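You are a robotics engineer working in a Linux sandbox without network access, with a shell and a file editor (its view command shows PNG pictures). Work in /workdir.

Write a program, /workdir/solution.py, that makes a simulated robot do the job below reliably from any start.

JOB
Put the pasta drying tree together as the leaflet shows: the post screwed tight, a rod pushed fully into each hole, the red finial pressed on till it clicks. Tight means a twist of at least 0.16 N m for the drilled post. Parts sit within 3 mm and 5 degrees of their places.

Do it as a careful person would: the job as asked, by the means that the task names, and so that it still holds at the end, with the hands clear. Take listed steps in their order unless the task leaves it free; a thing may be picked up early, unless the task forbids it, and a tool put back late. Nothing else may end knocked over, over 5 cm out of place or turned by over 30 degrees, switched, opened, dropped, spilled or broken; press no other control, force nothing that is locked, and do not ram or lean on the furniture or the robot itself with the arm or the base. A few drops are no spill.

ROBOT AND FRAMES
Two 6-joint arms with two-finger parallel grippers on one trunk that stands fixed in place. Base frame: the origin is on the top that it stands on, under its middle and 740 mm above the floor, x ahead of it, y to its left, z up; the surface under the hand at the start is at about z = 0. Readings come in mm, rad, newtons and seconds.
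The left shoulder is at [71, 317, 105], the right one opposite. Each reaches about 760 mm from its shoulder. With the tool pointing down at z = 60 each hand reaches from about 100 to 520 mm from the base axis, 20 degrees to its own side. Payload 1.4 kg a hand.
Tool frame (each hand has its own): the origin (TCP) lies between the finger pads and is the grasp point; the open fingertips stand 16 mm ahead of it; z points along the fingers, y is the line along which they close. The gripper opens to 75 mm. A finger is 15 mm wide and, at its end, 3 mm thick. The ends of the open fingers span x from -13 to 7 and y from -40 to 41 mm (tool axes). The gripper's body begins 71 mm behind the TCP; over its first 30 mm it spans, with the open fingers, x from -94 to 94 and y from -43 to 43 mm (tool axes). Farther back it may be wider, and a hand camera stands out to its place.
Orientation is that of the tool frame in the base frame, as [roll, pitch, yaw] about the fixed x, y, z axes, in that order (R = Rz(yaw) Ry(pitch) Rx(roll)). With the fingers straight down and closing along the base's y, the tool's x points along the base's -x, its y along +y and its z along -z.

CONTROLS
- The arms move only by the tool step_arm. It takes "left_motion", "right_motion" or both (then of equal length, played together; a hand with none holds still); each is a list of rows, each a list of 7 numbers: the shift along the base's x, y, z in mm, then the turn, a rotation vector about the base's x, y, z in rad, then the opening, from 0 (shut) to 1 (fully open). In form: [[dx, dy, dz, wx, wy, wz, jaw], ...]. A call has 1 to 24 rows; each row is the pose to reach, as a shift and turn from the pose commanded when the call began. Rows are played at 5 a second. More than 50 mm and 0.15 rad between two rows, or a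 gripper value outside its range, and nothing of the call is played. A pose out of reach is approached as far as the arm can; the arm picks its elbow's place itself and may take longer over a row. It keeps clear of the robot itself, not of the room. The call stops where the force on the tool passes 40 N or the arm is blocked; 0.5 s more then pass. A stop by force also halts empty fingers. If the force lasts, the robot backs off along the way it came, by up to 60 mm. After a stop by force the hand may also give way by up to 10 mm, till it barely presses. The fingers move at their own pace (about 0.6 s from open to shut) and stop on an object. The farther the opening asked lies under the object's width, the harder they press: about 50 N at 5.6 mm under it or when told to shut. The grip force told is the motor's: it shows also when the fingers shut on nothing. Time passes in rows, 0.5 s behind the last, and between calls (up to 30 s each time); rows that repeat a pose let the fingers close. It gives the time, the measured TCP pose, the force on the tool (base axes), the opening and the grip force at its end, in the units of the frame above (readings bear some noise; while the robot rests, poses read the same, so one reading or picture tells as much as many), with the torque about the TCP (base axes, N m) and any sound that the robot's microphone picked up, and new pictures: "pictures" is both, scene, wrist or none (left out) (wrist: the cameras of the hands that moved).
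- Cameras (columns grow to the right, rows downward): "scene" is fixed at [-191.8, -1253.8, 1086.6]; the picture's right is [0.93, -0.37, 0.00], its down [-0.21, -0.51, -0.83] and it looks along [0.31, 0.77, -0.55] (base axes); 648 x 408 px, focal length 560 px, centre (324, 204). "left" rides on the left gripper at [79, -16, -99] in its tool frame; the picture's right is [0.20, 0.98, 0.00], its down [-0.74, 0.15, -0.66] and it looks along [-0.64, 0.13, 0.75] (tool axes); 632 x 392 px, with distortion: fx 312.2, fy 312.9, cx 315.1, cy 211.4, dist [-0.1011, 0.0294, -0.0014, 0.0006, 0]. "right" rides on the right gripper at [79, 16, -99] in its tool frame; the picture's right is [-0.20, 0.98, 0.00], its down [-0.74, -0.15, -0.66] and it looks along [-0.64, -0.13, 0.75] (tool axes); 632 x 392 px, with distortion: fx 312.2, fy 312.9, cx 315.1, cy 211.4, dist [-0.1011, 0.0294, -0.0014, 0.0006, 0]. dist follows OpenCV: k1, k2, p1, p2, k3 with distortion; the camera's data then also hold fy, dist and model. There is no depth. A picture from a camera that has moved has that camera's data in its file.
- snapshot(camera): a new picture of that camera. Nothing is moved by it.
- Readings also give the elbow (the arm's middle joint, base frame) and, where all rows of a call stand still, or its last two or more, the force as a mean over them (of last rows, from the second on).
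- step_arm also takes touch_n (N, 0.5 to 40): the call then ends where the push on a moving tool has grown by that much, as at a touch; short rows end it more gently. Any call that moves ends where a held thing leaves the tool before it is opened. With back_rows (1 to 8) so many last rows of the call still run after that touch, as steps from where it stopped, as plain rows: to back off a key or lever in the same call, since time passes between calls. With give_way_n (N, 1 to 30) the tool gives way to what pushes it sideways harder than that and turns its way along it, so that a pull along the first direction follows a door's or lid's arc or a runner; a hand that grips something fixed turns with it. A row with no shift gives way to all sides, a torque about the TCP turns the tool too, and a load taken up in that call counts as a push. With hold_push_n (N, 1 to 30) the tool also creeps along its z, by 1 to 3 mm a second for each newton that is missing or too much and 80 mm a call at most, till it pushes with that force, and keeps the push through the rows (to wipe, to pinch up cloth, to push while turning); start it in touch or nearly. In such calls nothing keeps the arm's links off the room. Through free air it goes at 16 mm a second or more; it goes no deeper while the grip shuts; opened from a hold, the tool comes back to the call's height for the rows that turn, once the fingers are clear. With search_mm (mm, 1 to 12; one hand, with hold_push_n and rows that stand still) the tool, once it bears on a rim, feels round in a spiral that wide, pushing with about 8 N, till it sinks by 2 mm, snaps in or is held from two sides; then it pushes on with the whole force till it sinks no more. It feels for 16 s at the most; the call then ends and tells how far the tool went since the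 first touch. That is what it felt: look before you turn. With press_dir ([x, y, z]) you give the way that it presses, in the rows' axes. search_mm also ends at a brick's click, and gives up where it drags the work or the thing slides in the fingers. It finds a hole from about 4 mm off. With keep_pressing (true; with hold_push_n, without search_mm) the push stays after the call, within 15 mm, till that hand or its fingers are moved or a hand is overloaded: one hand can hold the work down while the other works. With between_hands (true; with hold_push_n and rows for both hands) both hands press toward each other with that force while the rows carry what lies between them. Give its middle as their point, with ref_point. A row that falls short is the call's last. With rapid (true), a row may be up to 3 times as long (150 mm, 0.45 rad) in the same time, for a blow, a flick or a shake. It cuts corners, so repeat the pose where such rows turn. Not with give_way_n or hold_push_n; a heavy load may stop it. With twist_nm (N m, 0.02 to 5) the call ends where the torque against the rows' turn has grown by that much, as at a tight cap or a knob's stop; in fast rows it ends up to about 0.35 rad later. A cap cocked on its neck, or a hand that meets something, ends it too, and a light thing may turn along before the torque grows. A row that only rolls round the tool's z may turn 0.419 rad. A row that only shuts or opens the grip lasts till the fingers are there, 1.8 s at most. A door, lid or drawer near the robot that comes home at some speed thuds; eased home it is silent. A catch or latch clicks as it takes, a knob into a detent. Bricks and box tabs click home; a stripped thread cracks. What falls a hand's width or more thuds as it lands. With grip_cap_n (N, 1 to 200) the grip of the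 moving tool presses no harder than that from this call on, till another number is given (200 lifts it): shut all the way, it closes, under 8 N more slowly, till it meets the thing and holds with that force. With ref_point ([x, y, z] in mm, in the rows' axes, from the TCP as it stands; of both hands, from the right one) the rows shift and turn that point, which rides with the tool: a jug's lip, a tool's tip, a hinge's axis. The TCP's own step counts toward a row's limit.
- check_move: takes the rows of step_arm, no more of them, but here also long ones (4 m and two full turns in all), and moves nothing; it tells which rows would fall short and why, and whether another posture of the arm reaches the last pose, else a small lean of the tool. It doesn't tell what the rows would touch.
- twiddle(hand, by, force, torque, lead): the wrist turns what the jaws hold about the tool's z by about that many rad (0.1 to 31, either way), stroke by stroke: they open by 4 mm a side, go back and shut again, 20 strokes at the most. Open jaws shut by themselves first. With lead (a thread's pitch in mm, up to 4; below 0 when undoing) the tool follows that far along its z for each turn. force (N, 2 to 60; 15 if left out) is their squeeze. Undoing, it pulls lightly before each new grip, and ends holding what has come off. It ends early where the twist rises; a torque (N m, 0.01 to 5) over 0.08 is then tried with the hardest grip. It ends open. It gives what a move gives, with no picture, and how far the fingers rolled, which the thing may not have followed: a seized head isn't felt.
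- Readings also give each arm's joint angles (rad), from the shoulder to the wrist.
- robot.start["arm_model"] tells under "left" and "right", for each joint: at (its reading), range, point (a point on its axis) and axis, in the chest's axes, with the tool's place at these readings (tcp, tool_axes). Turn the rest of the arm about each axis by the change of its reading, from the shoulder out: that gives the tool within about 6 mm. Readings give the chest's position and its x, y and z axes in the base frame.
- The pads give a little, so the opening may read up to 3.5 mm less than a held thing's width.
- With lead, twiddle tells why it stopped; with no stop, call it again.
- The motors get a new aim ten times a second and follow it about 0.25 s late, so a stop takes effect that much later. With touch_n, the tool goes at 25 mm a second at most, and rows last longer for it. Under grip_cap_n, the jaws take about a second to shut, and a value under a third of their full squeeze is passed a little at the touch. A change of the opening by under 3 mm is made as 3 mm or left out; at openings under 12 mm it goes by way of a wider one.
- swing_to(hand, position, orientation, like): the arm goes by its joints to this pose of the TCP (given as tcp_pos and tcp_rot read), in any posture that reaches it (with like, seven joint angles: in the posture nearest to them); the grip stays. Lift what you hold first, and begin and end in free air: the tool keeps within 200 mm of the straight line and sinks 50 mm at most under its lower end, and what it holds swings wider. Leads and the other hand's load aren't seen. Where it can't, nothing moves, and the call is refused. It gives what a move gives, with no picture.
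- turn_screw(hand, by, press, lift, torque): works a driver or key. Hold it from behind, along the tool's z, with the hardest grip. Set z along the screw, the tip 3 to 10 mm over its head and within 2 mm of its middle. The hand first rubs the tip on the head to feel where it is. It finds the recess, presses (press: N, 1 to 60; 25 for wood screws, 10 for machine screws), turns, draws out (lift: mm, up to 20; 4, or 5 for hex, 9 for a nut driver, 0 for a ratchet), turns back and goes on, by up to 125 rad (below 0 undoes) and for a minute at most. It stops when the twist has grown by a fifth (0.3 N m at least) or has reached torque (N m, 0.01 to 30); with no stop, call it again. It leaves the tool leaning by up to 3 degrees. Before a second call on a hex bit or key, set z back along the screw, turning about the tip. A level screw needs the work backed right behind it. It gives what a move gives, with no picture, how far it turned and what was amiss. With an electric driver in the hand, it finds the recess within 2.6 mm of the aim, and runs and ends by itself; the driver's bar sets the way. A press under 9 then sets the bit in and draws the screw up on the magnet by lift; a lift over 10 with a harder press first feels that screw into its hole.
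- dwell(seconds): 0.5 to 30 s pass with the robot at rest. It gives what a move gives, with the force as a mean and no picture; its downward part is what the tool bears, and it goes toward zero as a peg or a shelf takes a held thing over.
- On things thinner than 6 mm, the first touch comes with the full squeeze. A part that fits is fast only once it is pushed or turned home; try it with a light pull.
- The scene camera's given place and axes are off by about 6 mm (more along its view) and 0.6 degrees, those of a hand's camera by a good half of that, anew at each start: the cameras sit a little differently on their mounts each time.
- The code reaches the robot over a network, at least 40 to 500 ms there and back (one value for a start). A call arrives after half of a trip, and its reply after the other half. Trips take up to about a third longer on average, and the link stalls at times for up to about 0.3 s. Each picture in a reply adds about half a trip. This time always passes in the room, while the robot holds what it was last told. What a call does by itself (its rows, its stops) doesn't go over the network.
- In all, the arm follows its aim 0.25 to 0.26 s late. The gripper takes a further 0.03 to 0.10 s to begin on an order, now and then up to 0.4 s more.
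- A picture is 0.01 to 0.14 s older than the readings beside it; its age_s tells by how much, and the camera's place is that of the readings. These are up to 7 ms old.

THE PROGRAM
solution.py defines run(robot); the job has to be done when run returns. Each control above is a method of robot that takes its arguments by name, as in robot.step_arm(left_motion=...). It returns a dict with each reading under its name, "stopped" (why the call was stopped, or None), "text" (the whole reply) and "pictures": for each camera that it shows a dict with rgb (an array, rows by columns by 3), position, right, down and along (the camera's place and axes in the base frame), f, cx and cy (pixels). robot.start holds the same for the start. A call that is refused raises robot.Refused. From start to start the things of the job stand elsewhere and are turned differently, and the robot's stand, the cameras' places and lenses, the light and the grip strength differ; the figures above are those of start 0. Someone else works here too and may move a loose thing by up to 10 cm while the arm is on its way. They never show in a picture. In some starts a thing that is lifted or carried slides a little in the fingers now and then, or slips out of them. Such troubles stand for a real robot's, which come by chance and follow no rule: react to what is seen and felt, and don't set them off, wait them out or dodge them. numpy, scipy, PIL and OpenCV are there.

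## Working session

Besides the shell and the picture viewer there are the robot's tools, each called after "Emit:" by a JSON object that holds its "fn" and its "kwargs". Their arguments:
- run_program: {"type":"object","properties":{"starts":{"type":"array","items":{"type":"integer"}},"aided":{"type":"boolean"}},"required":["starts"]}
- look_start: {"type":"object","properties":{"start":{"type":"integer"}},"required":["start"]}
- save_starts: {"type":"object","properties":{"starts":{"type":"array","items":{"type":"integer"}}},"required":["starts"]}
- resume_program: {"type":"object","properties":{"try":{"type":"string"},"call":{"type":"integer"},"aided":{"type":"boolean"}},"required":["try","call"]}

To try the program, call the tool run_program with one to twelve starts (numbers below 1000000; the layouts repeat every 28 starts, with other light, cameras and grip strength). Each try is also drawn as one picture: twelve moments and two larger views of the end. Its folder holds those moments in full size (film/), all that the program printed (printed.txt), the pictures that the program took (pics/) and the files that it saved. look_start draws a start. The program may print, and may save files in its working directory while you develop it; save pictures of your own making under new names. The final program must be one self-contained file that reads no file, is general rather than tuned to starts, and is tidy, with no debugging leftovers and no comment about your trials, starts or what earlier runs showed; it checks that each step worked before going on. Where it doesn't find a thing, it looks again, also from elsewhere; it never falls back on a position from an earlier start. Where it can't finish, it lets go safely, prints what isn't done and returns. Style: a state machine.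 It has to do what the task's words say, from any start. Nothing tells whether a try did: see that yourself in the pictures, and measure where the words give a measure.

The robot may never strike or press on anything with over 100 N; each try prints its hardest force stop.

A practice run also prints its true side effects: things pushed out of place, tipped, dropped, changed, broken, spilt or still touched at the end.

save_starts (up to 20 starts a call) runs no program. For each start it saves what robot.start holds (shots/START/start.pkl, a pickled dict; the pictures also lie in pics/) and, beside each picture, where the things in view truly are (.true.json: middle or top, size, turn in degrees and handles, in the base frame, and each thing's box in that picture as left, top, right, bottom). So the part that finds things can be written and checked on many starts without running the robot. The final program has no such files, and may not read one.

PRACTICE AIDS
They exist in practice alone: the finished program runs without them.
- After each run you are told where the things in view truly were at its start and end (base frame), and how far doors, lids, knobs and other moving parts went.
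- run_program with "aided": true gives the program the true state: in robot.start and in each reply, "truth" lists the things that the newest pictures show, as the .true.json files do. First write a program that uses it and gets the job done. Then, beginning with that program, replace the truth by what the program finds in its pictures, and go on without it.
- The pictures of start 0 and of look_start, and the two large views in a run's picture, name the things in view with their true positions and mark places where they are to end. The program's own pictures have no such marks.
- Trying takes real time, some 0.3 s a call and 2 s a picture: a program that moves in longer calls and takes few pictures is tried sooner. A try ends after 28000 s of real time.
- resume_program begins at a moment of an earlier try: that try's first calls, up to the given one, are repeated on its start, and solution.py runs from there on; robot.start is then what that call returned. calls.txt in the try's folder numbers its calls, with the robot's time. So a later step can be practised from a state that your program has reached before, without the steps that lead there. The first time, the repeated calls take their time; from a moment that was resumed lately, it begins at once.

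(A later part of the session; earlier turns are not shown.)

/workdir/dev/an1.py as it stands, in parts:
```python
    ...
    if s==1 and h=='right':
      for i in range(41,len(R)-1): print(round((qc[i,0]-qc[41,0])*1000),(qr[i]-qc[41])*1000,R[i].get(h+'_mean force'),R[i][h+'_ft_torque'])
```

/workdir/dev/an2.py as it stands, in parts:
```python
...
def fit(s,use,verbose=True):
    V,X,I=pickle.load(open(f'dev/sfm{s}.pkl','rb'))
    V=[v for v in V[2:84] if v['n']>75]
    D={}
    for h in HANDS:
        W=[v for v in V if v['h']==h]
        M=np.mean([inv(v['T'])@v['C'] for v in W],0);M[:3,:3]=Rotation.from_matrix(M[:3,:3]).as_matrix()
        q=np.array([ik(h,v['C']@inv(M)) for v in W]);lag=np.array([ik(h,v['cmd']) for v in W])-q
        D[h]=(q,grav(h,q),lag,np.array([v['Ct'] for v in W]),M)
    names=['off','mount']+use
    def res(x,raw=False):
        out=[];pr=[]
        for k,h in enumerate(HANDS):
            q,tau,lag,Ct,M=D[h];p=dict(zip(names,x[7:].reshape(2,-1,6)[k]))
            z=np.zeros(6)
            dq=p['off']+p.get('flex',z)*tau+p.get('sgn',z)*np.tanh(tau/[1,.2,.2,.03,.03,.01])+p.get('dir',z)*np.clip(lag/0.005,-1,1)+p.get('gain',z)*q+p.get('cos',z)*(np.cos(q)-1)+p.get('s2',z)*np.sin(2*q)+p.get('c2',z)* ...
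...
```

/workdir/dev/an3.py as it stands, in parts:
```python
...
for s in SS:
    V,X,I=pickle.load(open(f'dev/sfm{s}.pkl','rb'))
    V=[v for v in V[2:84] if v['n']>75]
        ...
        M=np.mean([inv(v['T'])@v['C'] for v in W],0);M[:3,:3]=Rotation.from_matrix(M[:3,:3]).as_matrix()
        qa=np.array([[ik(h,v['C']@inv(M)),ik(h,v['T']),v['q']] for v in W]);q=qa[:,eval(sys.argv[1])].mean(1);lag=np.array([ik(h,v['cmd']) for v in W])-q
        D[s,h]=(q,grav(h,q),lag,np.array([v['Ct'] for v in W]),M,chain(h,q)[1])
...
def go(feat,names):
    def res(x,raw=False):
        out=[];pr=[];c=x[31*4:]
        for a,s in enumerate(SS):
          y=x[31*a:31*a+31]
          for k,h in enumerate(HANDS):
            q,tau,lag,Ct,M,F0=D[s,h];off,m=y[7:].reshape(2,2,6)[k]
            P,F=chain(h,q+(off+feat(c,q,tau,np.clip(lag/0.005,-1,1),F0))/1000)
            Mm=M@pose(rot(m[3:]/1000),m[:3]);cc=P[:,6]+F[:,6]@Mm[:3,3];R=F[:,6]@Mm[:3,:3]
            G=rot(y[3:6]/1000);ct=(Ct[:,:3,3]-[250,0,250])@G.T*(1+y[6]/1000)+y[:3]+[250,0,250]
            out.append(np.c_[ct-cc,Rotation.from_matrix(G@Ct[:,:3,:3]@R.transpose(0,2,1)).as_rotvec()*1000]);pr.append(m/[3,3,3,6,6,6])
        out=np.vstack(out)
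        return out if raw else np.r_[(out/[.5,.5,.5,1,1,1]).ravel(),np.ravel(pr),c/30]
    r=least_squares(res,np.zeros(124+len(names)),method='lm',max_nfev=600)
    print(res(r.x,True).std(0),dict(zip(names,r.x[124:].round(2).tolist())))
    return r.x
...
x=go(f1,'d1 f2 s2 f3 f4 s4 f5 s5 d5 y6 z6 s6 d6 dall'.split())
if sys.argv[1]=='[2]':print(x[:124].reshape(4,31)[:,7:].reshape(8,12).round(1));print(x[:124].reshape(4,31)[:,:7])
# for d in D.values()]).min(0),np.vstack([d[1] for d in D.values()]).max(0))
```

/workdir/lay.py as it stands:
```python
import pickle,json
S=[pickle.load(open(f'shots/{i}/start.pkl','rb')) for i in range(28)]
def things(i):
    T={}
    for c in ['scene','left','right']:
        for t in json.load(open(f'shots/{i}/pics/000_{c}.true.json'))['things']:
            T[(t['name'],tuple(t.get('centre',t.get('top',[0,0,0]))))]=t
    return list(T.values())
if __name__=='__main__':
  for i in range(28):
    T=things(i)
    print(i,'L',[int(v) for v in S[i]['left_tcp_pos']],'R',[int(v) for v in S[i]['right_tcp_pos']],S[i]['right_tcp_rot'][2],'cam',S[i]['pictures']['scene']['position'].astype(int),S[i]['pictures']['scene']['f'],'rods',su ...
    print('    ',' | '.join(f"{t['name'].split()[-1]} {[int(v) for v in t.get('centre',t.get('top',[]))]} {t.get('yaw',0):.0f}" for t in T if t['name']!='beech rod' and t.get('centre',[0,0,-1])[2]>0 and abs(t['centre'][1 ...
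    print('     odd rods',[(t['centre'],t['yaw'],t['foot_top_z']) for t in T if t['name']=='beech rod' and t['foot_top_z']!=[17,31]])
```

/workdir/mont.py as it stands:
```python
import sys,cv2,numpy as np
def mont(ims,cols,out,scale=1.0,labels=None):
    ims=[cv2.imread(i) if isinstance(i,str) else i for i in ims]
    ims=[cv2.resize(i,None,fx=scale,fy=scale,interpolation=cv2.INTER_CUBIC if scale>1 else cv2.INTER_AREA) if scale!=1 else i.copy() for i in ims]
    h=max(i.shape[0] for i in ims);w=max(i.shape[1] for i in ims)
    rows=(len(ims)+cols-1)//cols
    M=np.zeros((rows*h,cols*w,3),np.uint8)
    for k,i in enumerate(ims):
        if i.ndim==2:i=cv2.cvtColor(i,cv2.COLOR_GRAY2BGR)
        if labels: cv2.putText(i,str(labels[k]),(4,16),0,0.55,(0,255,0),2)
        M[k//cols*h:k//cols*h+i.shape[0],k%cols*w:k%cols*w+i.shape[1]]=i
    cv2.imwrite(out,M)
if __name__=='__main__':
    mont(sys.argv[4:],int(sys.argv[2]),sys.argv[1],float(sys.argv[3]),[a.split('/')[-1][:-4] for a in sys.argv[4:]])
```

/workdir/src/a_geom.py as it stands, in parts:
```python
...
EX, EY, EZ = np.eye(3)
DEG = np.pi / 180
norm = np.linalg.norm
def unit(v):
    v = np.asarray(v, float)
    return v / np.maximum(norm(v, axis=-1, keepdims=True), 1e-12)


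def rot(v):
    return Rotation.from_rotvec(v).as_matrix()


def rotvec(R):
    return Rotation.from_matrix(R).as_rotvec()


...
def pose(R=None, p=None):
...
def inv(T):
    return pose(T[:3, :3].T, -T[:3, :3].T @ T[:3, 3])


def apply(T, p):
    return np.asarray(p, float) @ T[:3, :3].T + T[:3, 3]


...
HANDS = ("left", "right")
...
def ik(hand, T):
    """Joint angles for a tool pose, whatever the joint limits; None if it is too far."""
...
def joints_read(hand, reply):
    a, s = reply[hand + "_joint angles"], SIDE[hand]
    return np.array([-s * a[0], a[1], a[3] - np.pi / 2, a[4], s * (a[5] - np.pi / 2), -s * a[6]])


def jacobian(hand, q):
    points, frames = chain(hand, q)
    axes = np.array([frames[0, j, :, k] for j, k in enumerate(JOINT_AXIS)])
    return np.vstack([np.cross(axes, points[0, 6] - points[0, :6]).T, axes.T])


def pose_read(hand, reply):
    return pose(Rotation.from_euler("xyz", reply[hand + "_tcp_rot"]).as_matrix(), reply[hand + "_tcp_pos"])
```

```bash
cd /workdir; python3 - <<'E'
s=open('dev/an3.py').read()
s=s.replace("q=np.array([ik(h,v['C']@inv(M)) for v in W]);","qa=np.array([[ik(h,v['C']@inv(M)),ik(h,v['T']),v['q']] for v in W]);q=qa[:,eval(sys.argv[1])].mean(1);")
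s=s.replace("loss='soft_l1',max_nfev=8,x_scale=100","method='lm',max_nfev=600").replace("if s in(1,3):","if 0:")
s=s.replace("print(np.vstack([d[1]","#").replace("print(x[:124].reshape(4,31)[:,7:]","if sys.argv[1]=='[2]':print(x[:124].reshape(4,31)[:,7:]")
open('dev/an3.py','w').write(s)
E
export OMP_NUM_THREADS=1; for a in '[0]' '[1]' '[2]' '[0,1,2]' '[1,2]'; do echo $a; timeout 100 python3 dev/an3.py $a; done; python3 -c "
import pickle
L=pickle.load(open('runs/006_start1/log.pkl','rb'))
for r in L[4:70:8]: print(r['right_joint angles'],r['right_tcp_pos'],r['right_tcp_rot'],r['right_elbow'])
"
```

```text
[0]
[0.56 0.51 0.54 1.27 1.07 1.75] {'d1': -2.96, 'f2': 0.71, 's2': -6.13, 'f3': 0.88, 'f4': 5.68, 's4': 0.9, 'f5': 9.51, 's5': 1.85, 'd5': -0.98, 'y6': 0.13, 'z6': 1.24, 's6': -0.37, 'd6': -0.88, 'dall': -0.51}
[1]
[0.54 0.52 0.51 1.38 1.2  1.85] {'d1': -3.01, 'f2': 0.68, 's2': -0.1, 'f3': 0.9, 'f4': 5.67, 's4': 0.86, 'f5': 9.68, 's5': 1.88, 'd5': -1.01, 'y6': 0.18, 'z6': 1.11, 's6': -0.33, 'd6': -0.85, 'dall': -0.47}
[2]
[0.55 0.52 0.55 1.41 1.43 1.93] {'d1': -2.91, 'f2': 0.75, 's2': -4.42, 'f3': 0.61, 'f4': 5.82, 's4': 0.85, 'f5': 10.26, 's5': 1.74, 'd5': -0.65, 'y6': 0.08, 'z6': 0.89, 's6': -0.43, 'd6': -0.76, 'dall': -0.51}
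[[-32.8   6.   -7.7 -39.3  11.2 -71.2  -1.9  -1.7  -4.1   0.2  -0.5   1. ]
 [-11.5  -0.2   6.1  16.1 -41.2 -17.2  -1.5   4.4  -0.5  -1.4  -2.6  -1.1]
 [-27.    5.1  -9.7  33.5  16.2 -17.9   0.1   2.8 -10.3   1.6  -4.4  -3.7]
 [-24.    2.1   5.6  74.4  14.2 -47.1   0.5  -2.2  -0.4  -2.2  -1.6  -1.9]
 [ 22.6   3.6  14.3   8.2   3.2  80.1   1.4   3.6  -2.8  -3.7   0.6  -0.4]
 [ 32.4   7.3   0.3 -47.6 -14.3  -1.3   1.3  -1.6  -9.7   4.2   3.8   2.1]
 [ 27.6  12.5   2.8  43.4   3.7  62.8  -3.   -1.6  -0.1   2.3  -3.   -0.6]
 [ 32.2  11.9  -9.5 -17.4 -19.8  24.7   1.2  -0.8  -6.5   5.1   2.    0.7]]
[[ -1.44 -10.36  -0.03 -22.44   1.    -1.52  -6.47]
 [-10.01  -6.82   0.79  -1.69  45.8    5.25  14.62]
 [ -2.69   9.39  -0.74  10.2  -16.65  -0.31  22.64]
 [ -4.59   9.07  -1.4    4.84  13.73  -0.03   8.09]]
[0,1,2]
[0.53 0.5  0.52 1.28 1.13 1.76] {'d1': -2.99, 'f2': 0.71, 's2': -3.89, 'f3': 0.8, 'f4': 5.69, 's4': 0.89, 'f5': 9.84, 's5': 1.82, 'd5': -0.92, 'y6': 0.18, 'z6': 1.07, 's6': -0.39, 'd6': -0.85, 'dall': -0.52}
[1,2]
[0.54 0.5  0.52 1.32 1.2  1.8 ] {'d1': -2.98, 'f2': 0.71, 's2': -2.42, 'f3': 0.76, 'f4': 5.72, 's4': 0.87, 'f5': 9.95, 's5': 1.81, 'd5': -0.91, 'y6': 0.15, 'z6': 0.99, 's6': -0.38, 'd6': -0.83, 'dall': -0.5}
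[0.0, -0.339, 0.0, 1.703, 1.084, 1.564, 0.005] [339.8, -298.5, 250.1] [3.131, 0.695, 3.135] [-8.1, -299.9, 354.1]
[0.0, -0.34, 0.0, 1.705, 1.082, 1.564, 0.005] [339.3, -298.8, 250.0] [3.131, 0.695, 3.135] [-8.1, -299.9, 354.1]
[-0.002, -0.34, 0.0, 1.705, 1.082, 1.564, 0.005] [339.2, -299.0, 249.8] [3.131, 0.693, 3.135] [-8.1, -299.9, 354.1]
[-0.002, -0.34, 0.0, 1.707, 1.082, 1.566, 0.003] [339.6, -299.3, 249.7] [3.133, 0.693, 3.134] [-8.1, -299.9, 354.1]
[-0.002, -0.34, 0.0, 1.707, 1.082, 1.566, 0.003] [339.6, -299.4, 249.6] [3.133, 0.695, 3.134] [-8.1, -299.9, 354.1]
[-0.002, -0.34, 0.0, 1.707, 1.082, 1.566, 0.003] [339.6, -299.5, 249.7] [3.133, 0.695, 3.134] [-8.1, -299.9, 354.1]
[-0.002, -0.34, 0.0, 1.707, 1.08, 1.566, 0.003] [339.6, -299.6, 249.7] [3.133, 0.695, 3.134] [-8.1, -299.9, 354.1]
[-0.002, -0.34, 0.0, 1.707, 1.08, 1.566, 0.003] [339.6, -299.6, 249.7] [3.133, 0.695, 3.134] [-8.1, -299.9, 354.1]
[-0.002, -0.34, 0.0, 1.707, 1.08, 1.566, 0.003] [339.6, -299.6, 249.7] [3.135, 0.695, 3.134] [-8.1, -299.9, 354.1]
```

```bash
cd /workdir; cat > dev/an4.py <<'E'
exec(open('src/a_geom.py').read())
import pickle
from mont import mont
m=np.array([[-1.9,-1.7,-4.1,0.2,-0.5,1.],[-1.5,4.4,-0.5,-1.4,-2.6,-1.1],[0.1,2.8,-10.3,1.6,-4.4,-3.7],[0.5,-2.2,-0.4,-2.2,-1.6,-1.9],[1.4,3.6,-2.8,-3.7,0.6,-0.4],[1.3,-1.6,-9.7,4.2,3.8,2.1],[-3,-1.6,-0.1,2.3,-3,-0.6],[1.2,-0.8,-6.5,5.1,2,0.7]])
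from lay import S
for h in HANDS:
    Ms=[inv(pose_read(h,s))@pose(np.column_stack([s['pictures'][h][k] for k in('right','down','along')]),s['pictures'][h]['position']) for s in S]
    M=np.mean(Ms,0);print(h,M[:3,3],rotvec(M[:3,:3]),np.std(Ms,0)[:3,3])
M0={'left':pose(rot([-.5992,-.4874,1.3042]),[79,-16,-99]),'right':pose(rot([-.515,-.6325,1.6905]),[79,16,-99])}
ims=[]
for a,s in enumerate([1,3,9,25]):
    L=pickle.load(open(f'runs/006_start{s}/log.pkl','rb'))
    for k,h in enumerate(HANDS):
        P=[r['pictures'][h] for r in L if h in r['pictures']][:41]
        im=np.mean([p['rgb'] for p in P],0)[:,:,::-1]
        im=(255*(im/255)**0.6).astype(np.uint8)
        M=M0[h]@pose(rot(m[2*a+k,3:]/1000),m[2*a+k,:3])
        pts=np.array([[x,y,16.] for x in(-13,-3,0,7) for y in(-37.5,37.5)]+[[0,37.5,0],[0,-37.5,0]])
        p=P[0];uv=cv2.projectPoints(apply(inv(M),pts),np.zeros(3),np.zeros(3),np.array([[313.2,0,p['cx']-.5],[0,313.9,p['cy']-.5],[0,0,1]]),p['dist'])[0][:,0]
        big=cv2.resize(im,None,fx=3,fy=3,interpolation=cv2.INTER_CUBIC)
        for u in uv:cv2.circle(big,(int(u[0]*3+1.5),int(u[1]*3+1.5)),2,(0,255,0),-1)
        ims.append(big[120*3:260*3,170*3:470*3][::-1,::-1])
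mont(ims,2,'v/a.png')
E
python3 dev/an4.py
```

```text
left [ 78.77006966 -16.3833375  -98.41271448] [-0.59982202 -0.48766288  1.30380481] [0.46838773 0.3217579  0.24190768]
right [ 79.08520347  16.06046784 -99.48764668] [-0.51530867 -0.63215297  1.68988201] [0.53422212 0.67712215 0.35378395]
```

View /workdir/v/a.png

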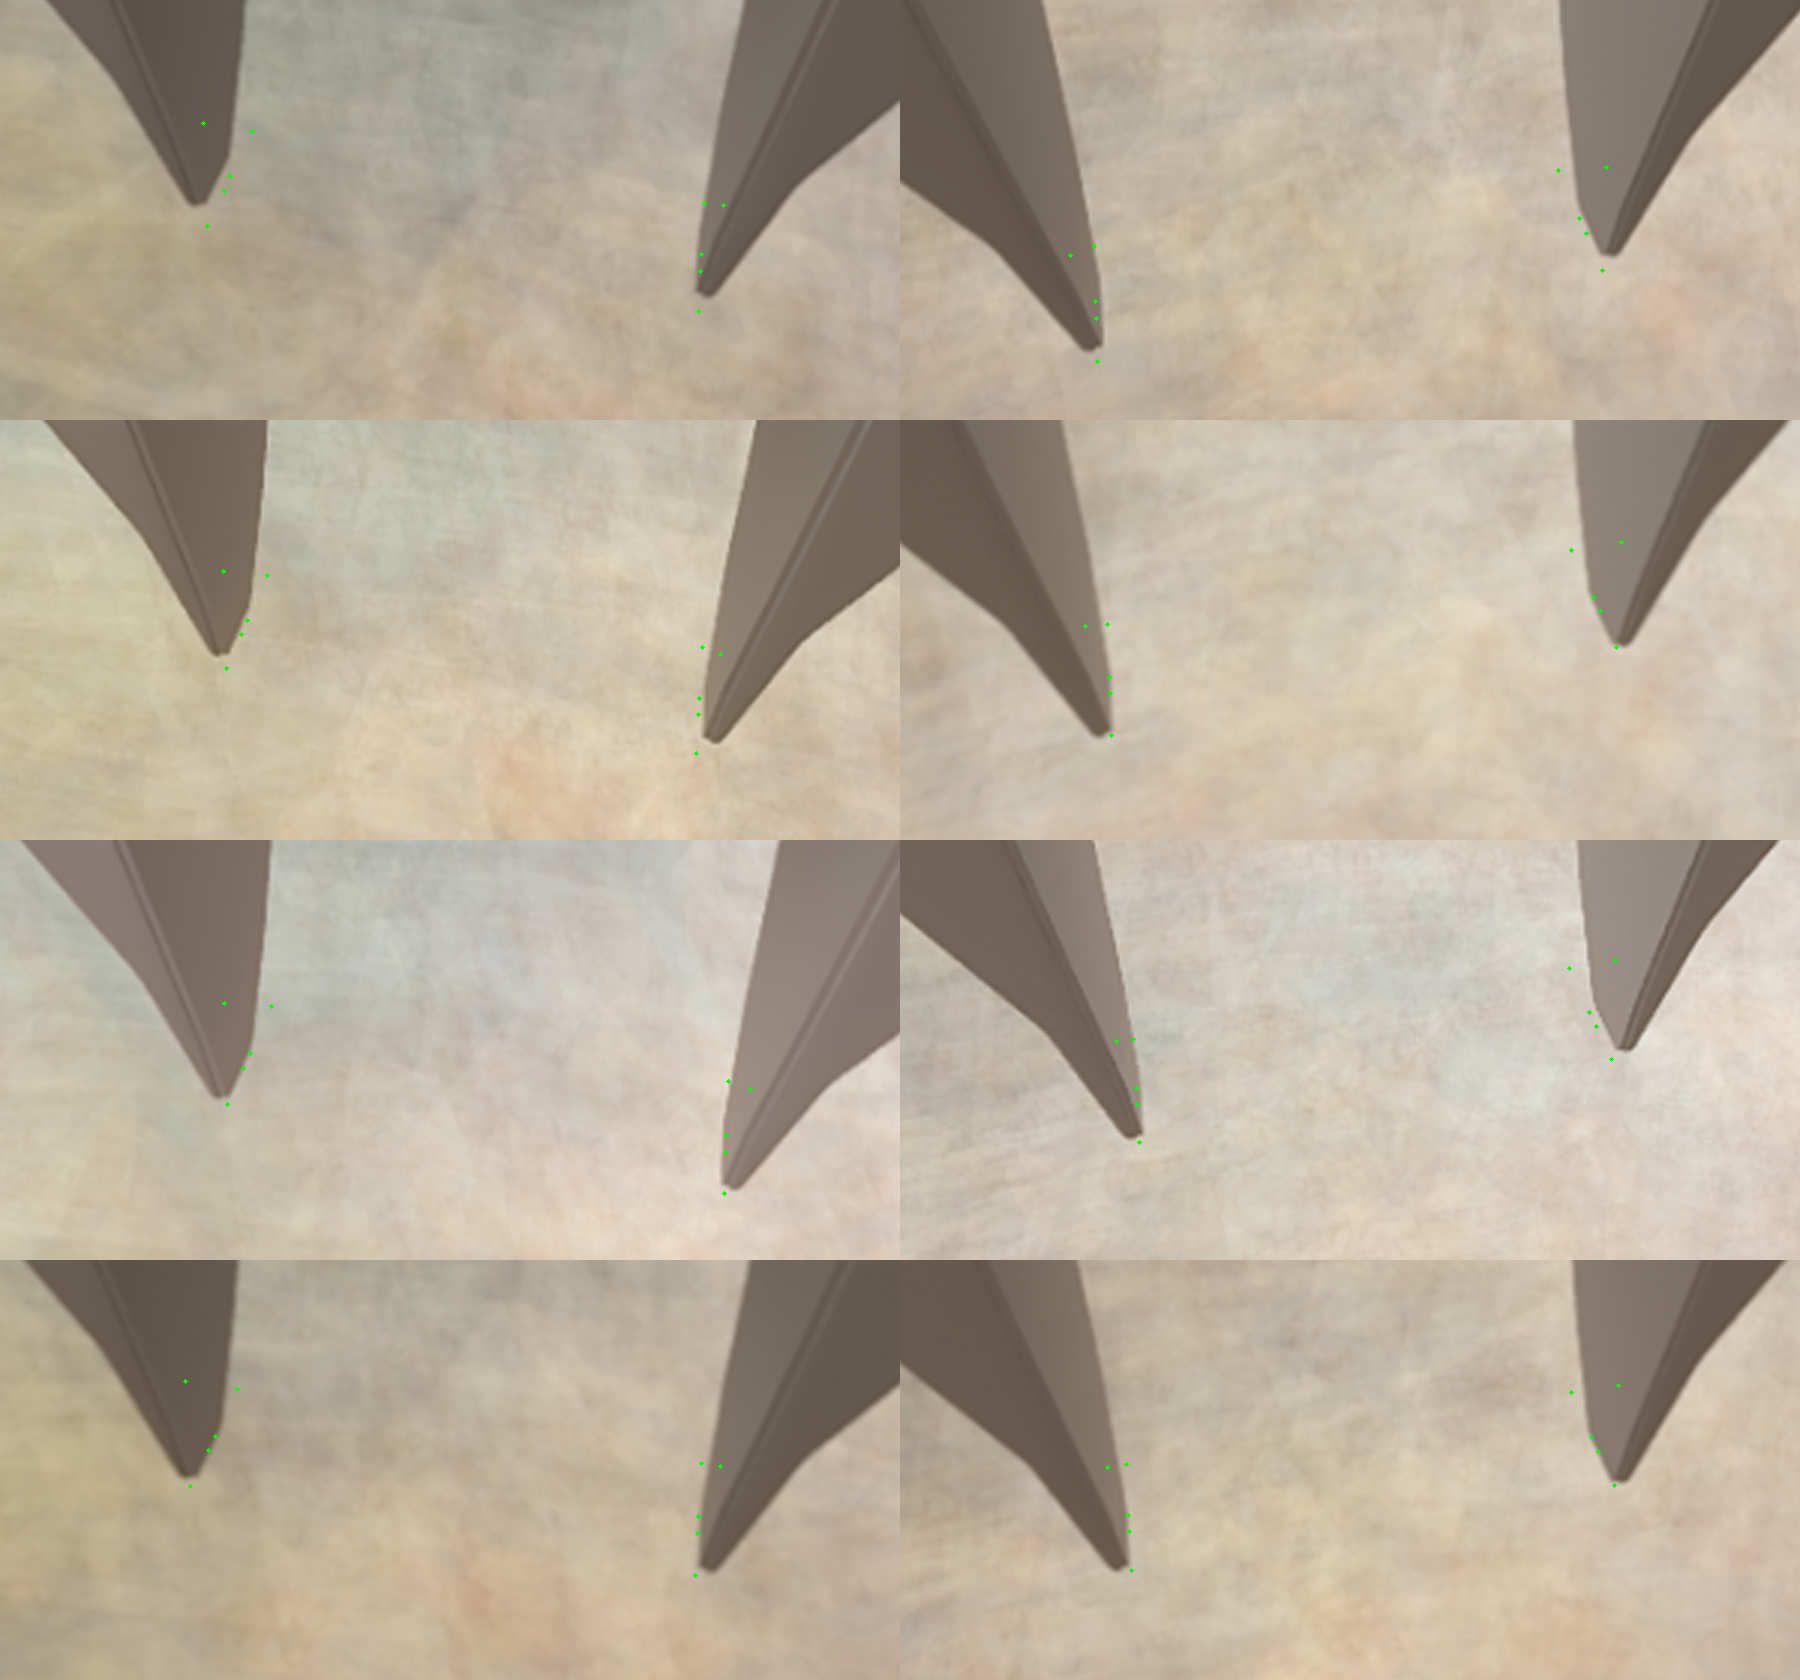

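```bash
cd /workdir
cat > dev/an5.py <<'E'
exec(open('src/a_geom.py').read())
import pickle
from mont import mont
np.set_printoptions(precision=2,suppress=True,linewidth=160)
ims=[]
for s in [1,3,9,25]:
  L=pickle.load(open(f'runs/006_start{s}/log.pkl','rb'))
  for h in HANDS:
    R=[r for r in L[1:] if r['h']==h][1:]
    e=np.array([ik(h,r['cmd'])-joints_read(h,r) for r in R])
    tau=np.array([jacobian(h,joints_read(h,r)).T@np.r_[np.array(r[h+'_force'])/1000,r[h+'_ft_torque']] for r in R])
    e-=e.mean(0);tm=tau.mean(0);tau-=tm
    print(s,h,'K',(e*tau).sum(0)/(e*e).sum(0),'corr',(e*tau).mean(0)/e.std(0)/tau.std(0),'sd',tau.std(0),'mean',tm)
  if s in(1,9):
    V,X,I=pickle.load(open(f'dev/sfm{s}.pkl','rb'))
    g={1:[-1.44,-10.36,-0.03,-22.44,1.,-1.52,-6.47],9:[-2.69,9.39,-0.74,10.2,-16.65,-0.31,22.64]}[s]
    G=rot(np.array(g[3:6])/1000)
    c={1:[393,-29,35],9:[346,-30,35]}[s]
    xs=np.arange(-160,160,.2);an=np.arange(-150,150,.6)*DEG
    N=np.stack(np.broadcast_arrays(0*xs[None],np.sin(an)[:,None],np.cos(an)[:,None]),-1);P=c+21*N+xs[None,:,None]*EX
    acc=np.zeros(P.shape);W=np.zeros(P.shape[:2])+1e-30
    for v in V[2:84]:
        if v['n']<90:continue
        C=pose(G@v['Ct'][:3,:3],(v['Ct'][:3,3]-[250,0,250])@G.T*(1+g[6]/1000)+g[:3]+[250,0,250]);p=L[v['i']]['pictures'][v['h']]
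        Q=apply(inv(C),P);u=Q[...,:2]/Q[...,2:];r2=(u**2).sum(-1,keepdims=True);u=(u*(1-.1011*r2+.0294*r2**2)*[313.2,313.9]+[314.6,210.9]).astype(np.float32)
        im=cv2.remap(p['rgb'],u[...,0],u[...,1],cv2.INTER_LINEAR).astype(float)
        d=C[:3,3]-P;w=(np.clip((unit(d)*N).sum(-1),0,1)/norm(d,axis=-1)*200)**8*(Q[...,2]>0)*(r2[...,0]<2)*(u[...,0]>2)*(u[...,0]<629)*(u[...,1]>2)*((u[...,1]<150)|((abs(u[...,0]-315)>235)&(u[...,1]<388)))
        acc+=im*w[...,None];W+=w
    im=(acc/W[...,None]).astype(np.uint8)[...,::-1].copy()
    for x in range(-140,160,20):cv2.putText(im,str(x),((x+160)*5,15),0,.5,(0,255,0));cv2.line(im,((x+160)*5,0),((x+160)*5,30),(0,255,0))
    for a in range(-120,150,40):cv2.putText(im,str(a),(0,int((a+150)/.6)),0,.5,(0,255,0))
    ims.append(im)
mont(ims,1,'v/a.png')
E
python3 dev/an5.py 2>&1 || PYTHONPATH=. python3 dev/an5.py
```

```text
/workdir/dev/an5.py:25: RuntimeWarning: overflow encountered in cast
  Q=apply(inv(C),P);u=Q[...,:2]/Q[...,2:];r2=(u**2).sum(-1,keepdims=True);u=(u*(1-.1011*r2+.0294*r2**2)*[313.2,313.9]+[314.6,210.9]).astype(np.float32)
1 left K [ -68.12    5.94 -100.38   23.55   -7.74  -10.19] corr [-0.66  0.09 -0.81  0.26 -0.3  -0.63] sd [0.49 0.54 1.14 0.72 0.21 0.13] mean [-0.02  0.15  0.22  0.14 -0.01 -0.01]
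1 right K [-39.69  -9.99 -88.38  32.62  -4.1   -8.86] corr [-0.43 -0.16 -0.77  0.42 -0.19 -0.62] sd [0.4  0.54 1.02 0.64 0.15 0.11] mean [ 0.03  0.12  0.21  0.16  0.01 -0.01]
3 left K [-46.33   1.98 -95.82  33.07  -8.41 -10.86] corr [-0.45  0.03 -0.72  0.33 -0.25 -0.67] sd [0.48 0.56 1.18 0.73 0.2  0.12] mean [-0.09  0.1   0.12  0.07 -0.03 -0.03]
3 right K [-40.11  -2.25 -91.14  31.04  -5.21  -8.39] corr [-0.35 -0.03 -0.78  0.36 -0.24 -0.48] sd [0.41 0.57 1.12 0.7  0.15 0.11] mean [0.06 0.12 0.24 0.18 0.01 0.  ]
9 left K [-80.1   -1.55 -98.12  40.11 -11.12 -12.52] corr [-0.7  -0.03 -0.82  0.46 -0.31 -0.7 ] sd [0.54 0.51 1.09 0.69 0.24 0.13] mean [-0.07  0.11  0.18  0.13 -0.04 -0.02]
9 right K [-53.25  -8.   -99.27  23.26  -0.29  -8.47] corr [-0.58 -0.11 -0.82  0.3  -0.01 -0.55] sd [0.47 0.59 1.18 0.71 0.19 0.11] mean [ 0.04  0.13  0.25  0.18  0.   -0.01]
25 left K [-49.25  -2.08 -78.73  33.98 -10.71  -7.53] corr [-0.57 -0.04 -0.75  0.51 -0.35 -0.48] sd [0.51 0.52 1.11 0.69 0.21 0.11] mean [-0.09  0.1   0.14  0.09 -0.04 -0.02]
25 right K [-26.14  -7.02 -65.72  24.37  -2.61  -7.88] corr [-0.46 -0.1  -0.65  0.33 -0.12 -0.57] sd [0.38 0.58 1.05 0.65 0.17 0.11] mean [ 0.02  0.08  0.09  0.08 -0.01 -0.02]
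```

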